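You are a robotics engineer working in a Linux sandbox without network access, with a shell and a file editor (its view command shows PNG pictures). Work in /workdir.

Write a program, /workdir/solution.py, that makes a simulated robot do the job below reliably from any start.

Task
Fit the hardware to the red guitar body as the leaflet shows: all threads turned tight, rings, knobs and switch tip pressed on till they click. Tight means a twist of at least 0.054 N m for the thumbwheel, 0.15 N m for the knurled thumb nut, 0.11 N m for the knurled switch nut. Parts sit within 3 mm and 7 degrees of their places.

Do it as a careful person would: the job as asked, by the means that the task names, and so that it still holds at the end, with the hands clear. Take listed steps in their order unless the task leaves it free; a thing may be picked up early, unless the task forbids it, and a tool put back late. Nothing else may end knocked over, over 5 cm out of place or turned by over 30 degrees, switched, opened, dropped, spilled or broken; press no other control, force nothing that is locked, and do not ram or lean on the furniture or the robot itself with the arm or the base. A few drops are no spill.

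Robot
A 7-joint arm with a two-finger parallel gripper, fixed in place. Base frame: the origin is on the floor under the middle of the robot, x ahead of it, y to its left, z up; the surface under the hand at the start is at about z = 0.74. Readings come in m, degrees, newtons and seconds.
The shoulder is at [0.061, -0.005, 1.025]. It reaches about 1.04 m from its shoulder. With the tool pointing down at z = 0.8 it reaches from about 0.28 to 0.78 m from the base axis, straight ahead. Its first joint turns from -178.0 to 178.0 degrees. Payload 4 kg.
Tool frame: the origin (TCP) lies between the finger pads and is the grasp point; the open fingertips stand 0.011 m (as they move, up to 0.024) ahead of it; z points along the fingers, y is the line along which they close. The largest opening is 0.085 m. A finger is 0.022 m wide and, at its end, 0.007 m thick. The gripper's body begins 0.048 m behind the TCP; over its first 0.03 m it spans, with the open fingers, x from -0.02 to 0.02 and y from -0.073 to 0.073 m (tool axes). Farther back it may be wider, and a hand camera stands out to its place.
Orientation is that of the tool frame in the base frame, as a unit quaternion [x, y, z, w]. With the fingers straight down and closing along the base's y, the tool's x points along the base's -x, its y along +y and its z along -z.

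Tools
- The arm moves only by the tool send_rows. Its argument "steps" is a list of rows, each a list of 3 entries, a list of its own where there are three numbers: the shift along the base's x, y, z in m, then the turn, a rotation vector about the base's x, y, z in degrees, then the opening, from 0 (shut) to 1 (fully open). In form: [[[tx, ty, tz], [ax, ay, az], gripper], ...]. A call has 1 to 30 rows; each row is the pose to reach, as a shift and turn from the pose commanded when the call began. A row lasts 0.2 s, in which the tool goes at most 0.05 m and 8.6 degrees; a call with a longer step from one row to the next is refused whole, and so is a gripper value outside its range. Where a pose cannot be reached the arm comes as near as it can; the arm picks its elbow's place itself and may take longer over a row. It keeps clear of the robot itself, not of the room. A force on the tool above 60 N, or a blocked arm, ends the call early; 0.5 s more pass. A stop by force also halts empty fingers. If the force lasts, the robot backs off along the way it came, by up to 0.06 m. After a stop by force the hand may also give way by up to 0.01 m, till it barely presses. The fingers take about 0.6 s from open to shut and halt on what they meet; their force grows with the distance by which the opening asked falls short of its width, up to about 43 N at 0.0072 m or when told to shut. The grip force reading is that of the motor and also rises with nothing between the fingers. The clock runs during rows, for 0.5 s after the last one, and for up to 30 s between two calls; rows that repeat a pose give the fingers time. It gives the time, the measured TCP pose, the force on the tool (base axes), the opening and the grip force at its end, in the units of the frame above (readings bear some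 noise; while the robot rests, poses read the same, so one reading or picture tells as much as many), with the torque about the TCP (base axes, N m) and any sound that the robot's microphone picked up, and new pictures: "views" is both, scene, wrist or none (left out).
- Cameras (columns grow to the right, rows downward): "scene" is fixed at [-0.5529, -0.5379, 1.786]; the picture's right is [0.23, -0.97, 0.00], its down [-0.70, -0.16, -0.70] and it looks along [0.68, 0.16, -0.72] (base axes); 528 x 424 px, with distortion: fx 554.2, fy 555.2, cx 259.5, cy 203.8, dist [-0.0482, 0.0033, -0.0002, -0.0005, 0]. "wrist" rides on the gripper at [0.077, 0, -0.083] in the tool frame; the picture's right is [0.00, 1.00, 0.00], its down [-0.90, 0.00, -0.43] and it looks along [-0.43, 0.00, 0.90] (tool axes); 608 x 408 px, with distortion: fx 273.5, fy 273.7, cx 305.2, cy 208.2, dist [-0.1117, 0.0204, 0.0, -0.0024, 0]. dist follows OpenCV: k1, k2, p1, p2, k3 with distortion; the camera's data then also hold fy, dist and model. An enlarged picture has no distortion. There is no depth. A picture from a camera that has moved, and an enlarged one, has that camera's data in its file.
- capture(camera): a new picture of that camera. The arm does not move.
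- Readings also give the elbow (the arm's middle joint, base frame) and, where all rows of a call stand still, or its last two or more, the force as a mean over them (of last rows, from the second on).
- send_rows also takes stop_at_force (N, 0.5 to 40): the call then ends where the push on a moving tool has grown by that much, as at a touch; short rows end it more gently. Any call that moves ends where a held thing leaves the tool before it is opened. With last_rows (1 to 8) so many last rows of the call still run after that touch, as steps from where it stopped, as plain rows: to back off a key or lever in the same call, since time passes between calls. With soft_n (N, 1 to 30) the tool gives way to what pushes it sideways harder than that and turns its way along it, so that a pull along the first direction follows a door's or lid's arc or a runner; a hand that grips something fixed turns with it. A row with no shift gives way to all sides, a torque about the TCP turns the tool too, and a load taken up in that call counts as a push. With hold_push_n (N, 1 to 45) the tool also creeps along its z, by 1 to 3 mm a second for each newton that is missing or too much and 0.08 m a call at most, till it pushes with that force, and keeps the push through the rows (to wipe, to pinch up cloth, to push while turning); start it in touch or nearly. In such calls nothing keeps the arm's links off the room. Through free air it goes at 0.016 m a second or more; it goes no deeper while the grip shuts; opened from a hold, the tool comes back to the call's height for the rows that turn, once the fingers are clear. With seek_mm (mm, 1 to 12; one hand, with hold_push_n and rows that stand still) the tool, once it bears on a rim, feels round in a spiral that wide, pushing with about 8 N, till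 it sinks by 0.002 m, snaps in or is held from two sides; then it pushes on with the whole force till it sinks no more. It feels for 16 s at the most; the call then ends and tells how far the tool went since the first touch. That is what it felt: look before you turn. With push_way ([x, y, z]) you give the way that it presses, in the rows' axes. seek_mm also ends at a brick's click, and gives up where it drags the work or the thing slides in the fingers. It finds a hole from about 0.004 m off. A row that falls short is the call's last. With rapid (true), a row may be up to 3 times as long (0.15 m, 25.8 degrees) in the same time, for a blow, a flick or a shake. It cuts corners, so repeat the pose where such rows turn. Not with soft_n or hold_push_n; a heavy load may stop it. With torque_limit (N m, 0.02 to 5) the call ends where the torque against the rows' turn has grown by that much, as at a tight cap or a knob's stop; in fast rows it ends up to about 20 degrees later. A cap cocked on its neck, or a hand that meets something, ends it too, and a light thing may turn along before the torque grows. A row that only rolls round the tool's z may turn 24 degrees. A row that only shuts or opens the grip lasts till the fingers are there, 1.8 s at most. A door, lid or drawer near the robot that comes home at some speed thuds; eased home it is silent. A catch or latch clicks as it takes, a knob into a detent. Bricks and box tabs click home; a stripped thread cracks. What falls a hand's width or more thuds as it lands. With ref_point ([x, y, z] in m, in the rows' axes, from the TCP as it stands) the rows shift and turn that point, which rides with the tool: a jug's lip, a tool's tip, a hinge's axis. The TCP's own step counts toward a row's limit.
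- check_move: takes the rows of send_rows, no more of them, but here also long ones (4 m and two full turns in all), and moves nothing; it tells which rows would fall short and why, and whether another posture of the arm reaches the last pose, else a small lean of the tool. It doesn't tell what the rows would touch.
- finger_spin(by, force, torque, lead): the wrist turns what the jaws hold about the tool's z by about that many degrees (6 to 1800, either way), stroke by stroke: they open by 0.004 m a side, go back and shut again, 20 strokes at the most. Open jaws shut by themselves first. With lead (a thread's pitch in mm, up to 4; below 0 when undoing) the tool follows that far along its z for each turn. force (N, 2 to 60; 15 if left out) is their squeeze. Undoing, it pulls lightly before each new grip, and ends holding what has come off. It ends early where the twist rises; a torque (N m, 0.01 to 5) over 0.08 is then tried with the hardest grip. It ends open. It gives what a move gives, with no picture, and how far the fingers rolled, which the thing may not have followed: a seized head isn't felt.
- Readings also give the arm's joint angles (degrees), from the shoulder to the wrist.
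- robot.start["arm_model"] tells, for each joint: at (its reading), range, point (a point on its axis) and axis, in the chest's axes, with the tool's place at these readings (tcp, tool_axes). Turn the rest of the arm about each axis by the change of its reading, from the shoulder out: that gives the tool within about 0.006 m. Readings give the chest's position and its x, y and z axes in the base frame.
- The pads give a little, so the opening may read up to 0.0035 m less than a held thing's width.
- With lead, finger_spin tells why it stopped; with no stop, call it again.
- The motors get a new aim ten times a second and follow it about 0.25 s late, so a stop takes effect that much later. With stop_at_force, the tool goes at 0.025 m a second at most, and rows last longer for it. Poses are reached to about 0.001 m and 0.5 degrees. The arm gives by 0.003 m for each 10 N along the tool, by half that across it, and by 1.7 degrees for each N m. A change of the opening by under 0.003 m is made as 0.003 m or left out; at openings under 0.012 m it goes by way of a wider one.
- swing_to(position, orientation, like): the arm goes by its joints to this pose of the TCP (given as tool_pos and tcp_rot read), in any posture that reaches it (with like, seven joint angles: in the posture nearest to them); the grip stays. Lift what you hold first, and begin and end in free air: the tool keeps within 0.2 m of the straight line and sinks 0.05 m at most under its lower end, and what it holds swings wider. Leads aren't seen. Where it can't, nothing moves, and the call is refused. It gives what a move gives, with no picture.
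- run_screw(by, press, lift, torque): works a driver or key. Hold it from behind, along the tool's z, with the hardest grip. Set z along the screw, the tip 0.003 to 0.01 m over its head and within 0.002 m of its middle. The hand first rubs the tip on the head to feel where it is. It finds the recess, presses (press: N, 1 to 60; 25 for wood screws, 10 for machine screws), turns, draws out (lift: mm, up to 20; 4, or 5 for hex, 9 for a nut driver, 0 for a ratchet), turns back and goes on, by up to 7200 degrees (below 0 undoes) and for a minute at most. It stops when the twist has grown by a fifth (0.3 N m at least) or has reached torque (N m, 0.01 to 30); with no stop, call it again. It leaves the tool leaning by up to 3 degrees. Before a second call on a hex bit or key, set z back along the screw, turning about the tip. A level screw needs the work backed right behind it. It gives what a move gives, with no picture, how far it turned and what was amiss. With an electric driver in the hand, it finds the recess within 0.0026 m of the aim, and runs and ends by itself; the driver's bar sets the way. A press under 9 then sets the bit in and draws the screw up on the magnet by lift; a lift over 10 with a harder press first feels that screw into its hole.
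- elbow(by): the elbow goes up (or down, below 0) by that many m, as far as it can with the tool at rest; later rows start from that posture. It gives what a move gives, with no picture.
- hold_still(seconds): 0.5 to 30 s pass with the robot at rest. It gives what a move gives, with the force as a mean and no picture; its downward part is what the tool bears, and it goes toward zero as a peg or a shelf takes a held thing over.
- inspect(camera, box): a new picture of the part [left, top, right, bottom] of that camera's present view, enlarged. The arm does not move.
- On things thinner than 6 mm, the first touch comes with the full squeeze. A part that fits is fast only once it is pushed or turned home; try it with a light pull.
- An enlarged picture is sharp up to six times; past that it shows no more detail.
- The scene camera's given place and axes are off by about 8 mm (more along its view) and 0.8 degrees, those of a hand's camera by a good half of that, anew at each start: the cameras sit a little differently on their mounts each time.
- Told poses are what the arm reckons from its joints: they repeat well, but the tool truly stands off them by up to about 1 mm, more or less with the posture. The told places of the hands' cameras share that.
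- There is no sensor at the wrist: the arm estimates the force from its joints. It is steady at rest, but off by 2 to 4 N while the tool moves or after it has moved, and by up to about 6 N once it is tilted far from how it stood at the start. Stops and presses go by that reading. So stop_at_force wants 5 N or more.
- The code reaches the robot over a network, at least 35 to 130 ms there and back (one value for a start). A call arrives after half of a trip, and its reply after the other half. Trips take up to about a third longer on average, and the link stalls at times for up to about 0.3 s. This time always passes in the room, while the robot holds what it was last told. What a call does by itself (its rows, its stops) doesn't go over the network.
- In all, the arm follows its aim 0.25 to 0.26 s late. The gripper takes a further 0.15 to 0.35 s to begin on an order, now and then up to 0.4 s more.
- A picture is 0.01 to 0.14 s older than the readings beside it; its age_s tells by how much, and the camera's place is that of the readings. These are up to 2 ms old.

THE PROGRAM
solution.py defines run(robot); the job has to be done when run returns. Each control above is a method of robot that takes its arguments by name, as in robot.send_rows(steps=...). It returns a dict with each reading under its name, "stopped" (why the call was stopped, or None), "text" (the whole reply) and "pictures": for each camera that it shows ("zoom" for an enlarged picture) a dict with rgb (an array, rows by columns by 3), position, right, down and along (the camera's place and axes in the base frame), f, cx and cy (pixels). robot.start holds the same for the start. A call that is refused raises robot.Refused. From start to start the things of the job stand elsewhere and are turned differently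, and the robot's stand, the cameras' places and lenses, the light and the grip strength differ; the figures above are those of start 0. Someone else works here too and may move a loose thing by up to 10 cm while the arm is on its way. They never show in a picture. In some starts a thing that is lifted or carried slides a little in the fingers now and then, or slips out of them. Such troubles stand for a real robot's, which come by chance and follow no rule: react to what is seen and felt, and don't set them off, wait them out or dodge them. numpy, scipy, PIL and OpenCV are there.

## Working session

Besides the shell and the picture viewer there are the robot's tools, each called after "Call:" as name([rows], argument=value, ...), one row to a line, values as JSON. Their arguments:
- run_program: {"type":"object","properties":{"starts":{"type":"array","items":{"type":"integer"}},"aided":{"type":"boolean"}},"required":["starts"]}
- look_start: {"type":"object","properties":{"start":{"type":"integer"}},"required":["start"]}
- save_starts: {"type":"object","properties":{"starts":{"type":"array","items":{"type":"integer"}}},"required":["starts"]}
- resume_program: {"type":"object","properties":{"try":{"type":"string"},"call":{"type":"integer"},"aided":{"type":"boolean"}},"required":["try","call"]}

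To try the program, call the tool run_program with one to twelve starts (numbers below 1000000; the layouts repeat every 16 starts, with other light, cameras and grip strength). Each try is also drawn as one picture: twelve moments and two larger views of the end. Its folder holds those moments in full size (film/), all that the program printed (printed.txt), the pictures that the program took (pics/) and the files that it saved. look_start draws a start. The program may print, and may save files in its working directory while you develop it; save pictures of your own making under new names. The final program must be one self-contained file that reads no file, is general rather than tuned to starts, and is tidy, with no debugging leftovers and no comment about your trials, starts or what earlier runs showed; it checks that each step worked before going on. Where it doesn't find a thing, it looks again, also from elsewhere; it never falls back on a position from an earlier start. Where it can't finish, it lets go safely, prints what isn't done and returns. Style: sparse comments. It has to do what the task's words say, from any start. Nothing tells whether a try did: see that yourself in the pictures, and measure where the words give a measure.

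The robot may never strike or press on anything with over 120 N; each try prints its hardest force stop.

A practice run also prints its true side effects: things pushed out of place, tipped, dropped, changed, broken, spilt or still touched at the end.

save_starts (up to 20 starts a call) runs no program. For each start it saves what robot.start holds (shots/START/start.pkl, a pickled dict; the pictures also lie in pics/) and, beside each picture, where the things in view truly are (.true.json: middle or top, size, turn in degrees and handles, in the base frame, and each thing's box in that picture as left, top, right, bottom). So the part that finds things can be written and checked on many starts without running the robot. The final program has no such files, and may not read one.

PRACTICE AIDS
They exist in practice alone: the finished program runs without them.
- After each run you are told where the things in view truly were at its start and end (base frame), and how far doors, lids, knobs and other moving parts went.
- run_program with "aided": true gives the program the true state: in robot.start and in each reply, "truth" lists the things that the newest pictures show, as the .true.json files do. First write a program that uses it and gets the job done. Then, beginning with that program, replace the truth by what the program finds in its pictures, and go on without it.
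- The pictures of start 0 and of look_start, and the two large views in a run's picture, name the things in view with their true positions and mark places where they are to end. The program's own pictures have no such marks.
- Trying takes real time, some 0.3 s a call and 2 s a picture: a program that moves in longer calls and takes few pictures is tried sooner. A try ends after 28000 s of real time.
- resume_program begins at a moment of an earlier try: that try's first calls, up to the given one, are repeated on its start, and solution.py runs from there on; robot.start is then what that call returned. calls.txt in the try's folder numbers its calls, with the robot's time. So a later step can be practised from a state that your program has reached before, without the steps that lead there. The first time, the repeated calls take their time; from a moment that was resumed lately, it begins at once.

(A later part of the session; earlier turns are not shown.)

```bash
cd /workdir && wc -l src/*.py && cat src/80_bench.py
```

```text
   142 src/10_geometry.py
    97 src/20_view.py
   129 src/30_shapes.py
   119 src/35_kinds.py
   177 src/40_fit.py
   138 src/45_find.py
   149 src/47_hunt.py
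    99 src/50_room.py
   221 src/60_hand.py
   190 src/70_grips.py
   278 src/80_bench.py
   268 src/85_handling.py
   316 src/87_fitting.py
    17 src/90_run.py
  2340 total


# ---------------------------------------------------------------- looking round and moving about

PATIENCE = 9000  # seconds


class Bench:
    """Knows where things are, and moves the hand among them."""

    def __init__(self, robot):
        self.robot, self.hand = robot, Hand(robot)
        self.table, self.body, self.leaflet = None, None, (-0.3, 0.27)
        self.loose, self.fitted, self.held, self.placed = [], [], None, None
        self.grip, self.failed_grips, self.fumbles, self.returns = None, [], 0, 0
        self.last_seen, self.doubts = None, []

    @property
    def load(self):
        return carried(self.held.pose, self.held.kind.corners) if self.held else np.zeros((0, 3))

    @property
    def known(self):
        return self.loose + self.fitted + ([self.held] if self.held else [])

    @property
    def missing(self):
        return [kind for kind in KINDS if sum(part.kind is kind for part in self.known) < kind.count]

    def relief(self, *without):
        """The ground without some loose parts; whatever they lie on counts as firm."""
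        loose = [part for part in self.loose if part not in without]
        firm = [part for part in loose if any(other.lies_on(part) for other in without)]
        return Relief(self.table, self.leaflet, self.body, self.fitted + firm, [part for part in loose if part not in firm])

    def floor_under(self, part):
        heights = self.relief(*self.loose).heights(carried(part.pose, part.kind.corners), 0)
        return float(np.percentile(heights, 60, method="lower"))

    def lost(self, part, why):
        """Forgets a part, to be looked for round where it was, and gives the setback to raise."""
        self.last_seen = self.hand.pose[:3, 3] if part is self.held else part.middle
        self.loose = [other for other in self.loose if other is not part]
        self.held = None
        return Setback(f"the {part.kind.name} {why}")

    def doubted(self, part, why):
        """Forgets a part that may never have been there; the next sighting at that place must be a better one."""
        self.doubts.append(part.middle)
        return self.lost(part, why)

    def mind_time(self):
        if self.hand.reply["clock"] > PATIENCE:
            raise Defeat("it takes too long")

    def spot_body(self):
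        """The body's rough pose, seen from above where the scene camera shows it or else from other places."""
        hand, scene = self.hand, self.robot.start["pictures"]["scene"]
        spots = [carried(rough_body(View(scene, told_pose(scene)))[1], [-0.02, -0.03, 0])]
        for spot in spots + [carried(about(2, a), [0.48, 0, TABLE_Z + BODY_HEIGHT]) for a in (0, -45, -90, 45, 90)]:
            hand.swing(hand.aimed(spot, 0.42, hand.bearing(spot), 25.5))
            score, body = rough_body(hand.wrap(hand.zoom(np.zeros(2), np.full(2, np.inf))))
            if score > 0.25:
                return body
        raise Defeat("the guitar body is nowhere to be seen")

    def find_body(self):
        """Measures the body's pose and the hand camera's mount from all round."""
        hand, body = self.hand, self.spot_body()
        views, poses = [], []
        for x, distance, yaw, lean in [(0, 0.26, 0, 10), (-0.09, 0.25, 80, 0), (0.09, 0.25, 80, 5),
                                       (-0.09, 0.25, -80, 5), (0.09, 0.25, -80, 0), (0, 0.21, 0, -5)]:
            hand.follow([hand.aimed(carried(body, [x, 0, 0]), distance, heading(body[:3, 1]) + yaw, lean)])
            view = hand.look(carried(body, padded(box([-0.065, 0.065], [-0.036, 0.036], [0]), 0.012 if views else 0.03)))
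            score, pose = locate_body(view, body)
            if score > 0.45:
                if not views:
                    body = level(np.r_[pose[:2, 3], body[2, 3]], heading(pose[:3, 0]))
                views.append(view)
                poses.append(pose)
        if len(views) < 4:
            raise Setback("the body's cavities are not seen")
        mount, body, error = calibrate(views, poses)
        if error > MM:
            raise Setback("the views of the body disagree")
        hand.mount, self.body, self.table = mount, body, lifted(body, -BODY_HEIGHT)

    def move_body(self, body):
        """Takes a new pose for the body, and for all that it carries."""
        for part in self.fitted + [part for part in self.loose if part.on_body] + [self.placed] * bool(self.placed):
            part.pose = body @ inverse(self.body) @ part.pose
        self.body = body

    def check_body(self):
        """Looks at the whole body, and follows it if it has slid."""
        fittings = np.array([np.r_[at, 0] * MM for at in FITTINGS])
        self.travel(self.viewpoint(carried(self.body, [-0.03, -0.02, 0]), 0.33, 0, 22))
        view = self.look(carried(self.body, padded(fittings, 0.03)))
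        view.screens = []
        found = locate_body(view, self.body, heights=(0, 7))[1]
        guesses = self.body, level(np.r_[found[:2, 3], self.body[2, 3]], heading(found[:3, 0]))
        fits = [refine([view], BODY_FEATURES, guess, (1.5, 1.5, 0.01, 0.01, 0.01, 0.6)) for guess in guesses]
        score, body = max(((support([view], BODY_FEATURES, fit), fit) for fit in fits), key=lambda fit: fit[0])
        slid = np.linalg.norm(carried(body - self.body, fittings), axis=1).max()
        if slid > 0.0015 and score > max(0.4, support([view], BODY_FEATURES, self.body) + 0.1):
            self.move_body(body)

    def overlook(self, target, tiles, half):
        """Views of tiles of the table from a pose above them."""
        self.travel(target)
        return [self.look(carried(self.table, box([x - half[0], x + half[0]], [y - half[1], y + half[1]], [0])))
                for x, y in tiles]

    def survey(self, kinds=KINDS + RESTS):
        """Finds the loose parts and their rests beside the body and in front of it."""
        self.hand.order = FULL_OPENING
        found, sides = [], []
        for x, y, lean in ((-0.345, 0.06, 25.5), (-0.015, -0.19, 12), (0.315, 0.06, 25.5)):
            above = self.hand.aimed(carried(self.table, [x, y, 0]), 0.42, heading(self.table[:3, 1]), lean)
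            if y > 0:
                views = self.overlook(above, [(x, y + shift) for shift in (-0.18, 0, 0.18)], (0.15, 0.1))
                found += sightings(views, kinds, self.table @ frame([x, y, 0]), (0.13, 0.27))
                sides += views
            else:
                views = self.overlook(above, [(x - 0.12, -0.16), (x + 0.12, -0.16)], (0.14, 0.09))
                found += sightings(views, kinds, self.table @ frame([x, -0.16, 0]), (0.21, 0.045))
        self.leaflet = leaflet_sides(sides, self.table)
        self.loose = [part for part in self.loose if part.on_body or part.views or part.kind not in kinds]
        self.loose += sifted(found, self.known)

    def take_stock(self):
        """Surveys again, and looks on the body for what is then missing."""
        kinds = [kind for kind in KINDS if kind not in self.missing]
        self.survey(kinds + RESTS)
        for kind, x in product(kinds, (-0.11, 0.07)):
            if kind in self.missing:
                self.scan(kind, x, 0, 0)

    def scan(self, kind, x, y, yaw):
        """Looks widely round a place for a part that lies flat, on the table or on the body."""
        above = self.viewpoint(carried(self.table, [x, y, 0]), 0.36, yaw, 22)
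        views = self.overlook(above, [(x, y - 0.06), (x, y + 0.06)], (0.14, 0.08))
        relief, found = self.relief(), []
        for surface in [self.table] + [lifted(self.table, BODY_HEIGHT)] * bool(abs(x + 0.02) < 0.33):
            found += [part for part in sightings(views, [kind], surface @ frame([x, y, 0]), (0.125, 0.125), 0.06)
                      if abs(self.floor_under(part) - surface[2, 3]) < 0.022 and not relief.behind_leaflet(part.middle)]
        for part in sifted(found, self.known):
            self.hunt(kind, *carried(inverse(self.table), part.middle)[:2], yaw, 0.025)

    def side_view(self, pose, kind, side):
        """A close view of a part from the left or right, from where the body hides little of it."""
        hand, target, back = self.hand, pose[:3, 3], inverse(self.body)

        def hidden(stand):
            try:
                camera = back @ hand.aimed(target, 0.21, hand.bearing(target) + stand[0], stand[1]) @ hand.mount
            except Setback:
                return np.inf
            return round(4 * BODY_BULK.solids[0].hides(carried(back @ pose, kind.corners), camera[:3, 3]).mean())
        stands = [(side * turn, lean) for lean in (-5, 50, 10) for turn in (60, 100, 20)]
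        self.travel(self.viewpoint(target, 0.21, *min(stands, key=hidden)))
        return self.view_of(pose, kind, 0.025)

    def hunt(self, kind, x, y, yaw, half=0.065):
        """Looks close to a place for a part in any attitude, from above and then from the sides."""
        relief, spot, found = self.relief(), carried(self.table, [x, y, 0]), []
        spot[2] = relief.heights(spot, 0)
        self.travel(self.viewpoint(spot, 0.28, yaw, 25))
        ring = spot + np.c_[circle(2 * (half + kind.radius)), np.zeros(36)]
        hunt = Hunt(self.look(ring), kind, relief, self.known)
        for poses in islice(hunt.suspects(spot, half), 3):
            part = hunt.confirmed(poses, [self.side_view(poses[0], kind, side) for side in (-1, 1)])
            part.score -= 0.06 * min(3, sum(np.linalg.norm(part.middle - place) < 0.015 for place in self.doubts))
            found.append(part)
            if part.score > 0.75:
                break
        best = max(found, key=lambda part: part.score, default=None)
        if best and best.score > (0.58 if yaw else 0.66):
            self.loose.append(best)

    def search(self, kind):
        """Looks where a part was last seen, then ever farther from there, then all over again from other sides."""
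        self.hand.order = FULL_OPENING
        wide = [(x, y) for y in (-0.09, 0.1) for x in (-0.36, -0.14, 0.08, 0.31)] + [(-0.36, 0.27), (0.31, 0.27)]
        close = [(x, y) for x in np.arange(-0.41, 0.4, 0.13) for y in np.arange(-0.14, 0.3, 0.13)
                 if y < LEAFLET_FOOT or not self.leaflet[0] < x < self.leaflet[1]]
        looks = [(self.scan, at, 0.6) for at in wide] + [(self.hunt, at, 1.0) for at in close]
        if self.last_seen is not None:
            near = carried(inverse(self.table), self.last_seen)[:2]
            looks = [(self.scan, near, 0.0), (self.hunt, near, 0.0)] + looks
            looks.sort(key=lambda look: look[2] * np.linalg.norm(near - look[1]))
        rounds = sorted(product((0, 70, -70), enumerate(looks)), key=lambda r: r[1][0] * (5 if r[0] else 1))
        for yaw, (_, (look, at, _)) in rounds:
            self.mind_time()
            try:
                look(kind, *at, yaw)
            except Setback as setback:
                print(f"Passing over a place: {setback}.")
            if kind not in self.missing:
                return
        trouble, self.doubts = Setback if self.doubts else Defeat, []
        raise trouble(f"a {kind.name} is nowhere to be seen")

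    def glance_round(self):
        """Looks for whatever else is missing round the place of the last loss, where it could be in the way."""
        place, self.last_seen = self.last_seen, None
        for kind, look in product(self.missing if place is not None else (), (self.scan, self.hunt)):
            if kind in self.missing:
                look(kind, *carried(inverse(self.table), place)[:2], 0)

    def headroom(self, relief, tool):
        """By how much a pose must rise for the hand and its load to be well clear."""
        hand = self.hand
        if self.held:
            need = max(relief.intrusion(tool, [hand.width], 6), relief.depth(carried(tool, self.load), 6)) + 0.01
        else:
            need = relief.intrusion(tool, np.linspace(*sorted((hand.order, hand.width)), 3), 6) + 0.022
        return max(0.0, need)

    def route(self, goal):
        """The way to a pose, low over what is in the way and round the leaflet."""
        hand, relief, load = self.hand, self.relief(), self.load
        opening = max(hand.order, hand.width)

        def detour(T):
            x, y, _ = carried(relief.back, T[:3, 3])
            side = min(0, self.leaflet[0] - 0.13 - x) if x < 0 else max(0, self.leaflet[1] + 0.13 - x)
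            aside = frame(self.table[:3, 0] * side * (y > 0.15)) @ T
            return [aside, frame(-self.table[:3, 1] * max(0, y - 0.04)) @ aside]

        def raised(poses):
            need = np.array([self.headroom(relief, T) for T in poses])
            s = np.cumsum([0] + [np.linalg.norm((a - b)[:2, 3]) + 0.003 for a, b in zip(poses, poses[1:])])
            z = np.array([T[2, 3] for T in poses])
            slack = (np.abs(s[:, None] - s) - 0.02).clip(0) + 1.0 * (need == 0)
            rise = ((z + need - slack).max(1) - z).clip(0)
            return [hand.within_reach(lifted(T, h)) for T, h in zip(poses, rise)]
        start = hand.pose
        out, back = detour(start), detour(goal)
        wanted = min([0.015] + [relief.gap(T, opening, load) - 0.002 for T in (start, goal)])
        routes = []
        for way in ([], [out[1], back[1]], out + back[::-1]):
            poses = raised(hand.path([start] + way + [goal]))
            routes.append((min(wanted, *(relief.gap(T, opening, load) for T in poses)), poses))
            if routes[-1][0] >= wanted:
                break
        gap, poses = max(routes, key=lambda route: route[0])
        if gap < min(wanted, 0) - 0.003:
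            raise Setback("there is no way round the leaflet")
        return poses + [goal, goal]

    def travel(self, goal):
        hand = self.hand
        for _ in range(2):
            if hand.flipped and not self.held:
                hand.unflip()
            hand.follow(self.route(goal))
            if self.held or not hand.flipped:
                return

    def look(self, points):
        view = self.hand.look(points)
        view.screens = [(part.kind.shape, part.pose) for part in self.fitted]
        return view

    def view_of(self, pose, kind, margin=0.008):
        view = self.look(padded(carried(pose, kind.corners), margin))
        view.screens.append((BODY_BULK, self.body))
        return view

    def viewpoint(self, target, distance, yaw, lean):
        """A free pose from which to see the target."""
        relief, hand = self.relief(), self.hand
        for back, turn in product((0, 0.04, 0.09, 0.16), (0, -30, 30, -60, 60)):
            T = hand.aimed(target, distance + back, hand.bearing(target) + yaw + turn, lean)
            if relief.gap(T, hand.order) > 0.015 and relief.intrusion(T, [hand.order], 6) < -0.01 and hand.keeps_clear(T):
                return T
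        raise Setback("there is no room to look from")
```

```bash
cd /workdir && cat src/85_handling.py src/90_run.py
```

```text
# ---------------------------------------------------------------- picking up and setting down

TOPPLE_GAP = 0.024


class Handler(Bench):
    """Picks parts up and lays them down."""

    def watch(self, part):
        """Corrects a loose part's pose from a close look, unless it is well known and hidden from here."""
        view = self.view_of(part.pose, part.kind)
        if len(part.views) > 2 and view.screened(carried(part.pose, part.kind.corners)).mean() > 0.6:
            return
        part.views = part.views[-2:] + [view]
        pose = fit_part(part.views, part.kind, part.pose, self.floor_under(part), 0.06)
        upright = frame(UP * part.kind.height / 2, pose[:3, :3].T)
        pose = refine([view], part.kind.shape, pose, (0.6, 0.6, 0.01, 0.01, 0.01, 0.01), upright)
        afloat = (len(part.views) < 3 and not part.kind.perch
                  and self.relief(part).depth(carried(pose, part.kind.inside), 3) < -0.003)
        if afloat or support([view], part.kind.shape, pose) < 0.5:
            raise self.doubted(part, "is not where it was")
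        part.pose = part.kind.plain(pose, part.pose[:3, 2])

    def study(self, part):
        """Looks from two sides at a part that may have slid askew on its rest."""
        if part.kind in (WHEEL, WASHER) and not part.views:
            for yaw in (-60, 60):
                self.travel(self.viewpoint(part.middle, 0.2, yaw, -5))
                self.watch(part)

    def best_grip(self, part):
        """The best grip that the arm can get to and that has not failed before."""
        def cost(grip):
            return grip.cost + 4 * sum(alike(grip.tool, T, 0.01, 15) for T in self.failed_grips)
        options = sorted(grips(part, self.relief(part), self.hand), key=cost)[:30]
        grip = next((grip for grip in options if self.can_enter(grip.tool)), None)
        if (grip is None or self.fumbles >= 3) and len(part.views) > 2:
            self.fumbles = 0
            if self.push_body(part) or self.drag(part):
                raise self.lost(part, "had to be given more room")
        if grip is None:
            raise self.doubted(part, "cannot be gripped where it seems to lie")
        return grip

    def can_enter(self, tool):
        return self.hand.keeps_clear(self.hand.within_reach(tool @ frame(-0.045 * UP)), tool)

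    def risk(self, part, *gone):
        return min((grip.risk for grip in grips(part, self.relief(part, *gone), self.hand)), default=99)

    def push_length(self, part, spot, way):
        """How far a spot on the body's side is best pushed to free a part."""
        body, edge = self.body, along(BODY_OUTLINE, 0, 3)[0]
        others = [other for other in self.loose if other is not part and not other.on_body]
        ground, outcomes = Relief(self.table, self.leaflet, lifted(body, -0.1), [], others), [(self.risk(part), 0.0)]
        for length in (0.006, 0.012, 0.02, 0.03, 0.04):
            self.move_body(pushed(body, spot, way, length))
            if (ground.heights(carried(self.body, edge), 2).max() > TABLE_Z + 0.006
                    or apart(self.body, lifted(self.table, BODY_HEIGHT)) > 0.035):
                break
            outcomes.append((self.risk(part) + 80 * length, length))
        self.move_body(body)
        return min(outcomes)[1]

    def push_body(self, part):
        """Slides the body a little away from a part that lies close beside it; tells whether that was of use."""
        hand, body, (edge, ways) = self.hand, self.body, along(BODY_OUTLINE, 0, 3)
        corners = carried(inverse(body) @ part.pose, part.kind.corners)
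        gaps = np.linalg.norm((edge[:, None] - corners)[..., :2], axis=2).min(1)
        if part.on_body or gaps.min() > 0.03:
            return False
        for i in [gaps.argmin(), *(7 * gaps[::7].argsort()[:7])]:
            spot, way = carried(body, edge[i]), body[:3, :3] @ np.cross(UP, ways[i])
            tool = next(filter(self.can_enter, pushers(spot, way, self.relief(), hand)), None)
            length = tool is not None and self.push_length(part, spot, way)
            if length:
                break
        else:
            return False
        hand.order = 0.0
        self.travel(hand.within_reach(lifted(tool, 0.04)))
        if hand.lower(tool) < 0.003:
            hand.line(frame(way * (length + 0.008)) @ tool, 0.002, stop_at_force=25)
            self.move_body(pushed(body, spot, way, (hand.pose - tool)[:3, 3] @ way - 0.008))
            hand.line(frame(-0.005 * way) @ hand.pose)
        hand.line(hand.within_reach(lifted(hand.pose, 0.04)), 0.01)
        return True

    def drag(self, part):
        """Slides a part under the fingertips to where there is more room; tells whether there was a way."""
        hand = self.hand
        for tool, shift in islice(drags(part, self.relief(part), self.floor_under(part), hand), 8):
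            if self.can_enter(tool):
                hand.order = 0.0
                self.travel(hand.within_reach(tool @ frame(-0.035 * UP)))
                hand.settle(tool @ frame(-0.012 * UP))
                hand.line(tool @ frame(0.012 * UP), 0.001, stop_at_force=6)
                hand.send([hand.pose] * 4, hold_push_n=6, push_way=[0, 0, -1])
                hand.line(frame(shift) @ hand.pose, 0.002, hold_push_n=6, push_way=[0, 0, -1], stop_at_force=12)
                hand.line(hand.within_reach(hand.pose @ frame(-0.04 * UP)), 0.01)
                part.pose = frame(shift) @ part.pose
                return True
        return False

    def neighbour_to_move(self, part):
        """A loose part that is too close for a safe grip on this one, if there is any."""
        near = sorted((other for other in self.loose if other is not part and other.kind not in RESTS
                       and part.gap_to(other) < 0.04 and not part.lies_on(other)), key=part.gap_to)
        worry = self.risk(part) if near else 0
        if worry >= 2 and self.risk(part, *near) <= worry - 2:
            easier = [other for other in near if self.risk(other) < worry]
            return min(easier, key=lambda other: self.risk(part, other), default=None)

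    def approach(self, part):
        """Comes close to a part, looking on the way, till the best grip holds good."""
        hand = self.hand
        self.study(part)
        for looks in range(5):
            self.grip = self.best_grip(part)
            start = self.grip.tool @ frame(-0.045 * UP)
            if looks and alike(start, hand.pose, 0.008, 11.5):
                break
            hand.order = self.grip.opening
            self.travel(hand.within_reach(start))
            self.watch(part)
        return self.grip

    def grasp(self, part, grip):
        hand = self.hand
        hand.order = grip.opening
        self.fumbles += 1
        hand.line(grip.tool @ frame(-0.028 * UP), rest=2)
        hand.line(grip.tool, 0.003, stop_at_force=8)
        if apart(hand.pose, grip.tool) > 0.0025:
            hand.line(hand.pose @ frame(-0.02 * UP))
            raise self.lost(part, "has something in the fingers' way")
        if grip.bite < 0.0035 and hand.lower(lifted(grip.tool, -0.006)) > 0.0008:
            hand.line(lifted(hand.pose, fingertip(grip.width) - fingertip(grip.opening) - 0.0008))
        elif abs(hand.pose[2, 3] - grip.tool[2, 3]) > 0.0005:
            hand.line(grip.tool, 0.001, rest=2, stop_at_force=8)
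        hand.open(max(0.0, grip.width - 0.009))
        if not -0.004 < hand.width - grip.width < 0.003:
            raise self.lost(part, "was not gripped")
        self.loose.remove(part)
        miss = inverse(hand.pose) @ grip.tool
        part.pose, part.views = nudge(np.r_[miss[:3, 3], rotvec(miss)] * (1, 0, 1, 0, 1, 0)) @ grip.held, []
        self.held = part
        if hand.line(hand.within_reach(lifted(hand.pose, 0.016)), 0.004, stop_at_force=15):
            raise self.lost(part, "did not come up")
        self.feel_hold()
        self.fumbles, self.doubts = 0, []

    @property
    def slipped(self):
        return self.held and self.hand.width < min(self.hand.order + 0.002, self.grip.width - 0.004)

    def feel_hold(self):
        if self.slipped:
            raise self.lost(self.held, "has slipped out of the fingers")

    def spoiled(self, why):
        """Marks the grip as one to be changed, and gives the setback to raise."""
        self.grip = self.grip._replace(final=False)
        return Setback(f"the {self.held.kind.name} {why}")

    def upside_down(self):
        """Marks the held part as one to be turned over, and gives the setback to raise."""
        part = self.held
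        part.pose, part.sided = part.kind.turned_over(part.pose), True
        return self.spoiled("does not catch, so it is taken to be upside down")

    def check_hold(self):
        """Measures how the part sits between the fingers: as it was taken, or sunk, or shifted in any way."""
        self.feel_hold()
        part, shape = self.held, self.held.kind.shape
        view = self.view_of(self.hand.pose @ part.pose, part.kind, 0.006)
        axes = frame(UP * part.kind.height / 2, part.pose[:3, :3].T)
        guesses = [((0.5, 0.3, 0.01, 0.01, 0.01, 0.5), 0.1)]
        if tilt_of(part.pose) < 10:
            guesses += [((0.2, 0.3, 2, 0.01, 0.01, 0.5), 0.03), ((2, 0.3, 2, 2, 6, 2), 0.0)]
        fits = []
        for spread, odds in guesses:
            fit = refine([view], shape, view.tool @ part.pose, spread, axes)
            score, held = support([view], shape, fit), inverse(view.tool) @ fit
            if score > 0.5:
                fits.append((score + odds - 0.1 * max(0.0, abs(held[0, 3] - part.pose[0, 3]) / MM - 0.6), held))
        if not fits:
            raise self.spoiled("sits askew in the fingers")
        part.pose = max(fits, key=lambda fit: fit[0])[1]

    def let_go(self, gap=0.008, back=0.03):
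        hand = self.hand
        self.held = None
        hand.open(min(hand.width + gap, FULL_OPENING))
        hand.line(hand.within_reach(hand.pose @ frame(-back * UP)), 0.01)

    def strain(self, relief, tool, gap):
        """How awkward it is to let go at a pose, and by how much the fingers must stay above it."""
        hand = self.hand
        joints = hand.joints(lifted(tool, 0.035)) and hand.joints(tool)
        if not joints or relief.gap(tool, hand.width + gap, self.load) < 0.01:
            return np.inf, 0.0
        rise = max(0.0, relief.intrusion(tool, (hand.width, hand.width + gap), 2))
        return rise / 0.002 + abs(joints[6]) / 70 + abs(joints[4]) / 90, rise

    def resting_places(self, lying, surface, patches, margin):
        """Free poses for the held part on patches of a surface, the easiest first."""
        part, relief, places = self.held, self.relief(), []
        footprint = part.kind.inside * (1.1, 1.1, 1)
        for at, yaw in product(patches, range(0, 360, 15)):
            pose = surface @ level(np.r_[at, 0] * MM, yaw) @ lying
            under, tool = carried(pose, footprint), pose @ inverse(part.pose)
            flat = np.abs(np.r_[relief.heights(under, 0), relief.heights(under, margin)] - surface[2, 3]).max() < MM
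            if flat and all(part.at(pose).gap_to(other) > gap for other, gap in part.hinders):
                cost, rise = self.strain(relief, tool, 0.012)
                if cost < np.inf and rise < part.kind.fall(lying) and tool[2, 2] < -0.4:
                    places.append((cost, pose, rise))
        return [place[1:] for place in sorted(places, key=lambda place: place[0])]

    def brinks(self, lying):
        """Tool poses that let the held part fall into a posture on the body, the lower finger beyond the edge."""
        kind, relief, places = self.held.kind, self.relief(), []
        tool = toppling(kind, self.held.pose, lying)
        if tool is None:
            return []
        room = grid(np.linspace(-0.022, 0.022, 9), np.linspace(-0.008 - kind.length / 2, kind.length / 2, 23))
        for (point, way), turn, inset in product(zip(*along(BODY_OUTLINE, 0, 12)), (-15, 0, 15), (0.021, 0.016)):
            place = self.body @ level(point, heading(-way) + turn) @ frame([0, -inset, 0])
            heights = relief.heights(carried(place, room), 0) - self.body[2, 3]
            if heights.max() < MM and heights[room[..., 1] < 0.008].min() > -MM:
                cost, rise = self.strain(relief, place @ tool, TOPPLE_GAP)
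                if cost < np.inf and rise == 0:
                    places.append((cost - 100 * inset + abs(turn) / 30, place @ tool))
        return [tool for _, tool in sorted(places, key=lambda place: place[0])]

    def lay(self, tool, height, gap):
        """Lowers the held part till it touches, or to a height above a pose, and lets go."""
        self.travel(lifted(tool, height + 0.014))
        self.feel_hold()
        self.hand.lower(lifted(tool, height))
        self.let_go(gap)

    def set_aside(self):
        """Lays the held part down, the right way up if it can be, where it can be taken in a better grip."""
        part, relief = self.held, self.relief()
        grounds = [(self.body, FREE_PATCHES, 4), (self.table, TABLE_PATCHES, 13)][::-1 if part.hinders else 1]
        grounds.append((self.table, TABLE_PATCHES, 4))
        for turns_left, lying in enumerate(part.kind.preferred):
            places = next(filter(None, (self.resting_places(lying, *ground) for ground in grounds)), None)
            if places:
                break
            for tool in self.brinks(lying)[:10]:
                if self.hand.keeps_clear(lifted(tool, 0.012)):
                    self.lay(tool, -0.003, TOPPLE_GAP)
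                    self.last_seen = carried(tool, part.middle)
                    return self.search(part.kind)
        else:
            raise Setback(f"there is no place to lay the {part.kind.name} down")

        def prospects(place):
            return sum(grip.cost < 6 + 7 * turns_left for grip in grips(part.at(place[0]), relief, self.hand))
        pose, rise = next((place for need in ((4, 1) if turns_left else (1,)) for place in places[:40]
                           if prospects(place) >= need), places[0])
        self.lay(pose @ inverse(part.pose), rise - 0.001, 0.01)
        part.pose, part.hinders = pose, []
        self.loose.append(part)


def run(robot):
    fitter = Fitter(robot)
    try:
        fitter.persist(fitter.find_body)
        fitter.persist(fitter.survey)
        for job in JOBS:
            fitter.persist(fitter.fit, job)
    except (Defeat, Setback) as trouble:
        print(f"Giving up: {trouble}.")
    try:
        fitter.withdraw()
    except (Defeat, Setback) as trouble:
        print(f"The hand could not be withdrawn: {trouble}.")
    left = JOBS[len(fitter.fitted):]
    print("Not fitted: " + ", ".join(job.name for job in left) if left else "All the hardware is fitted.")
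```

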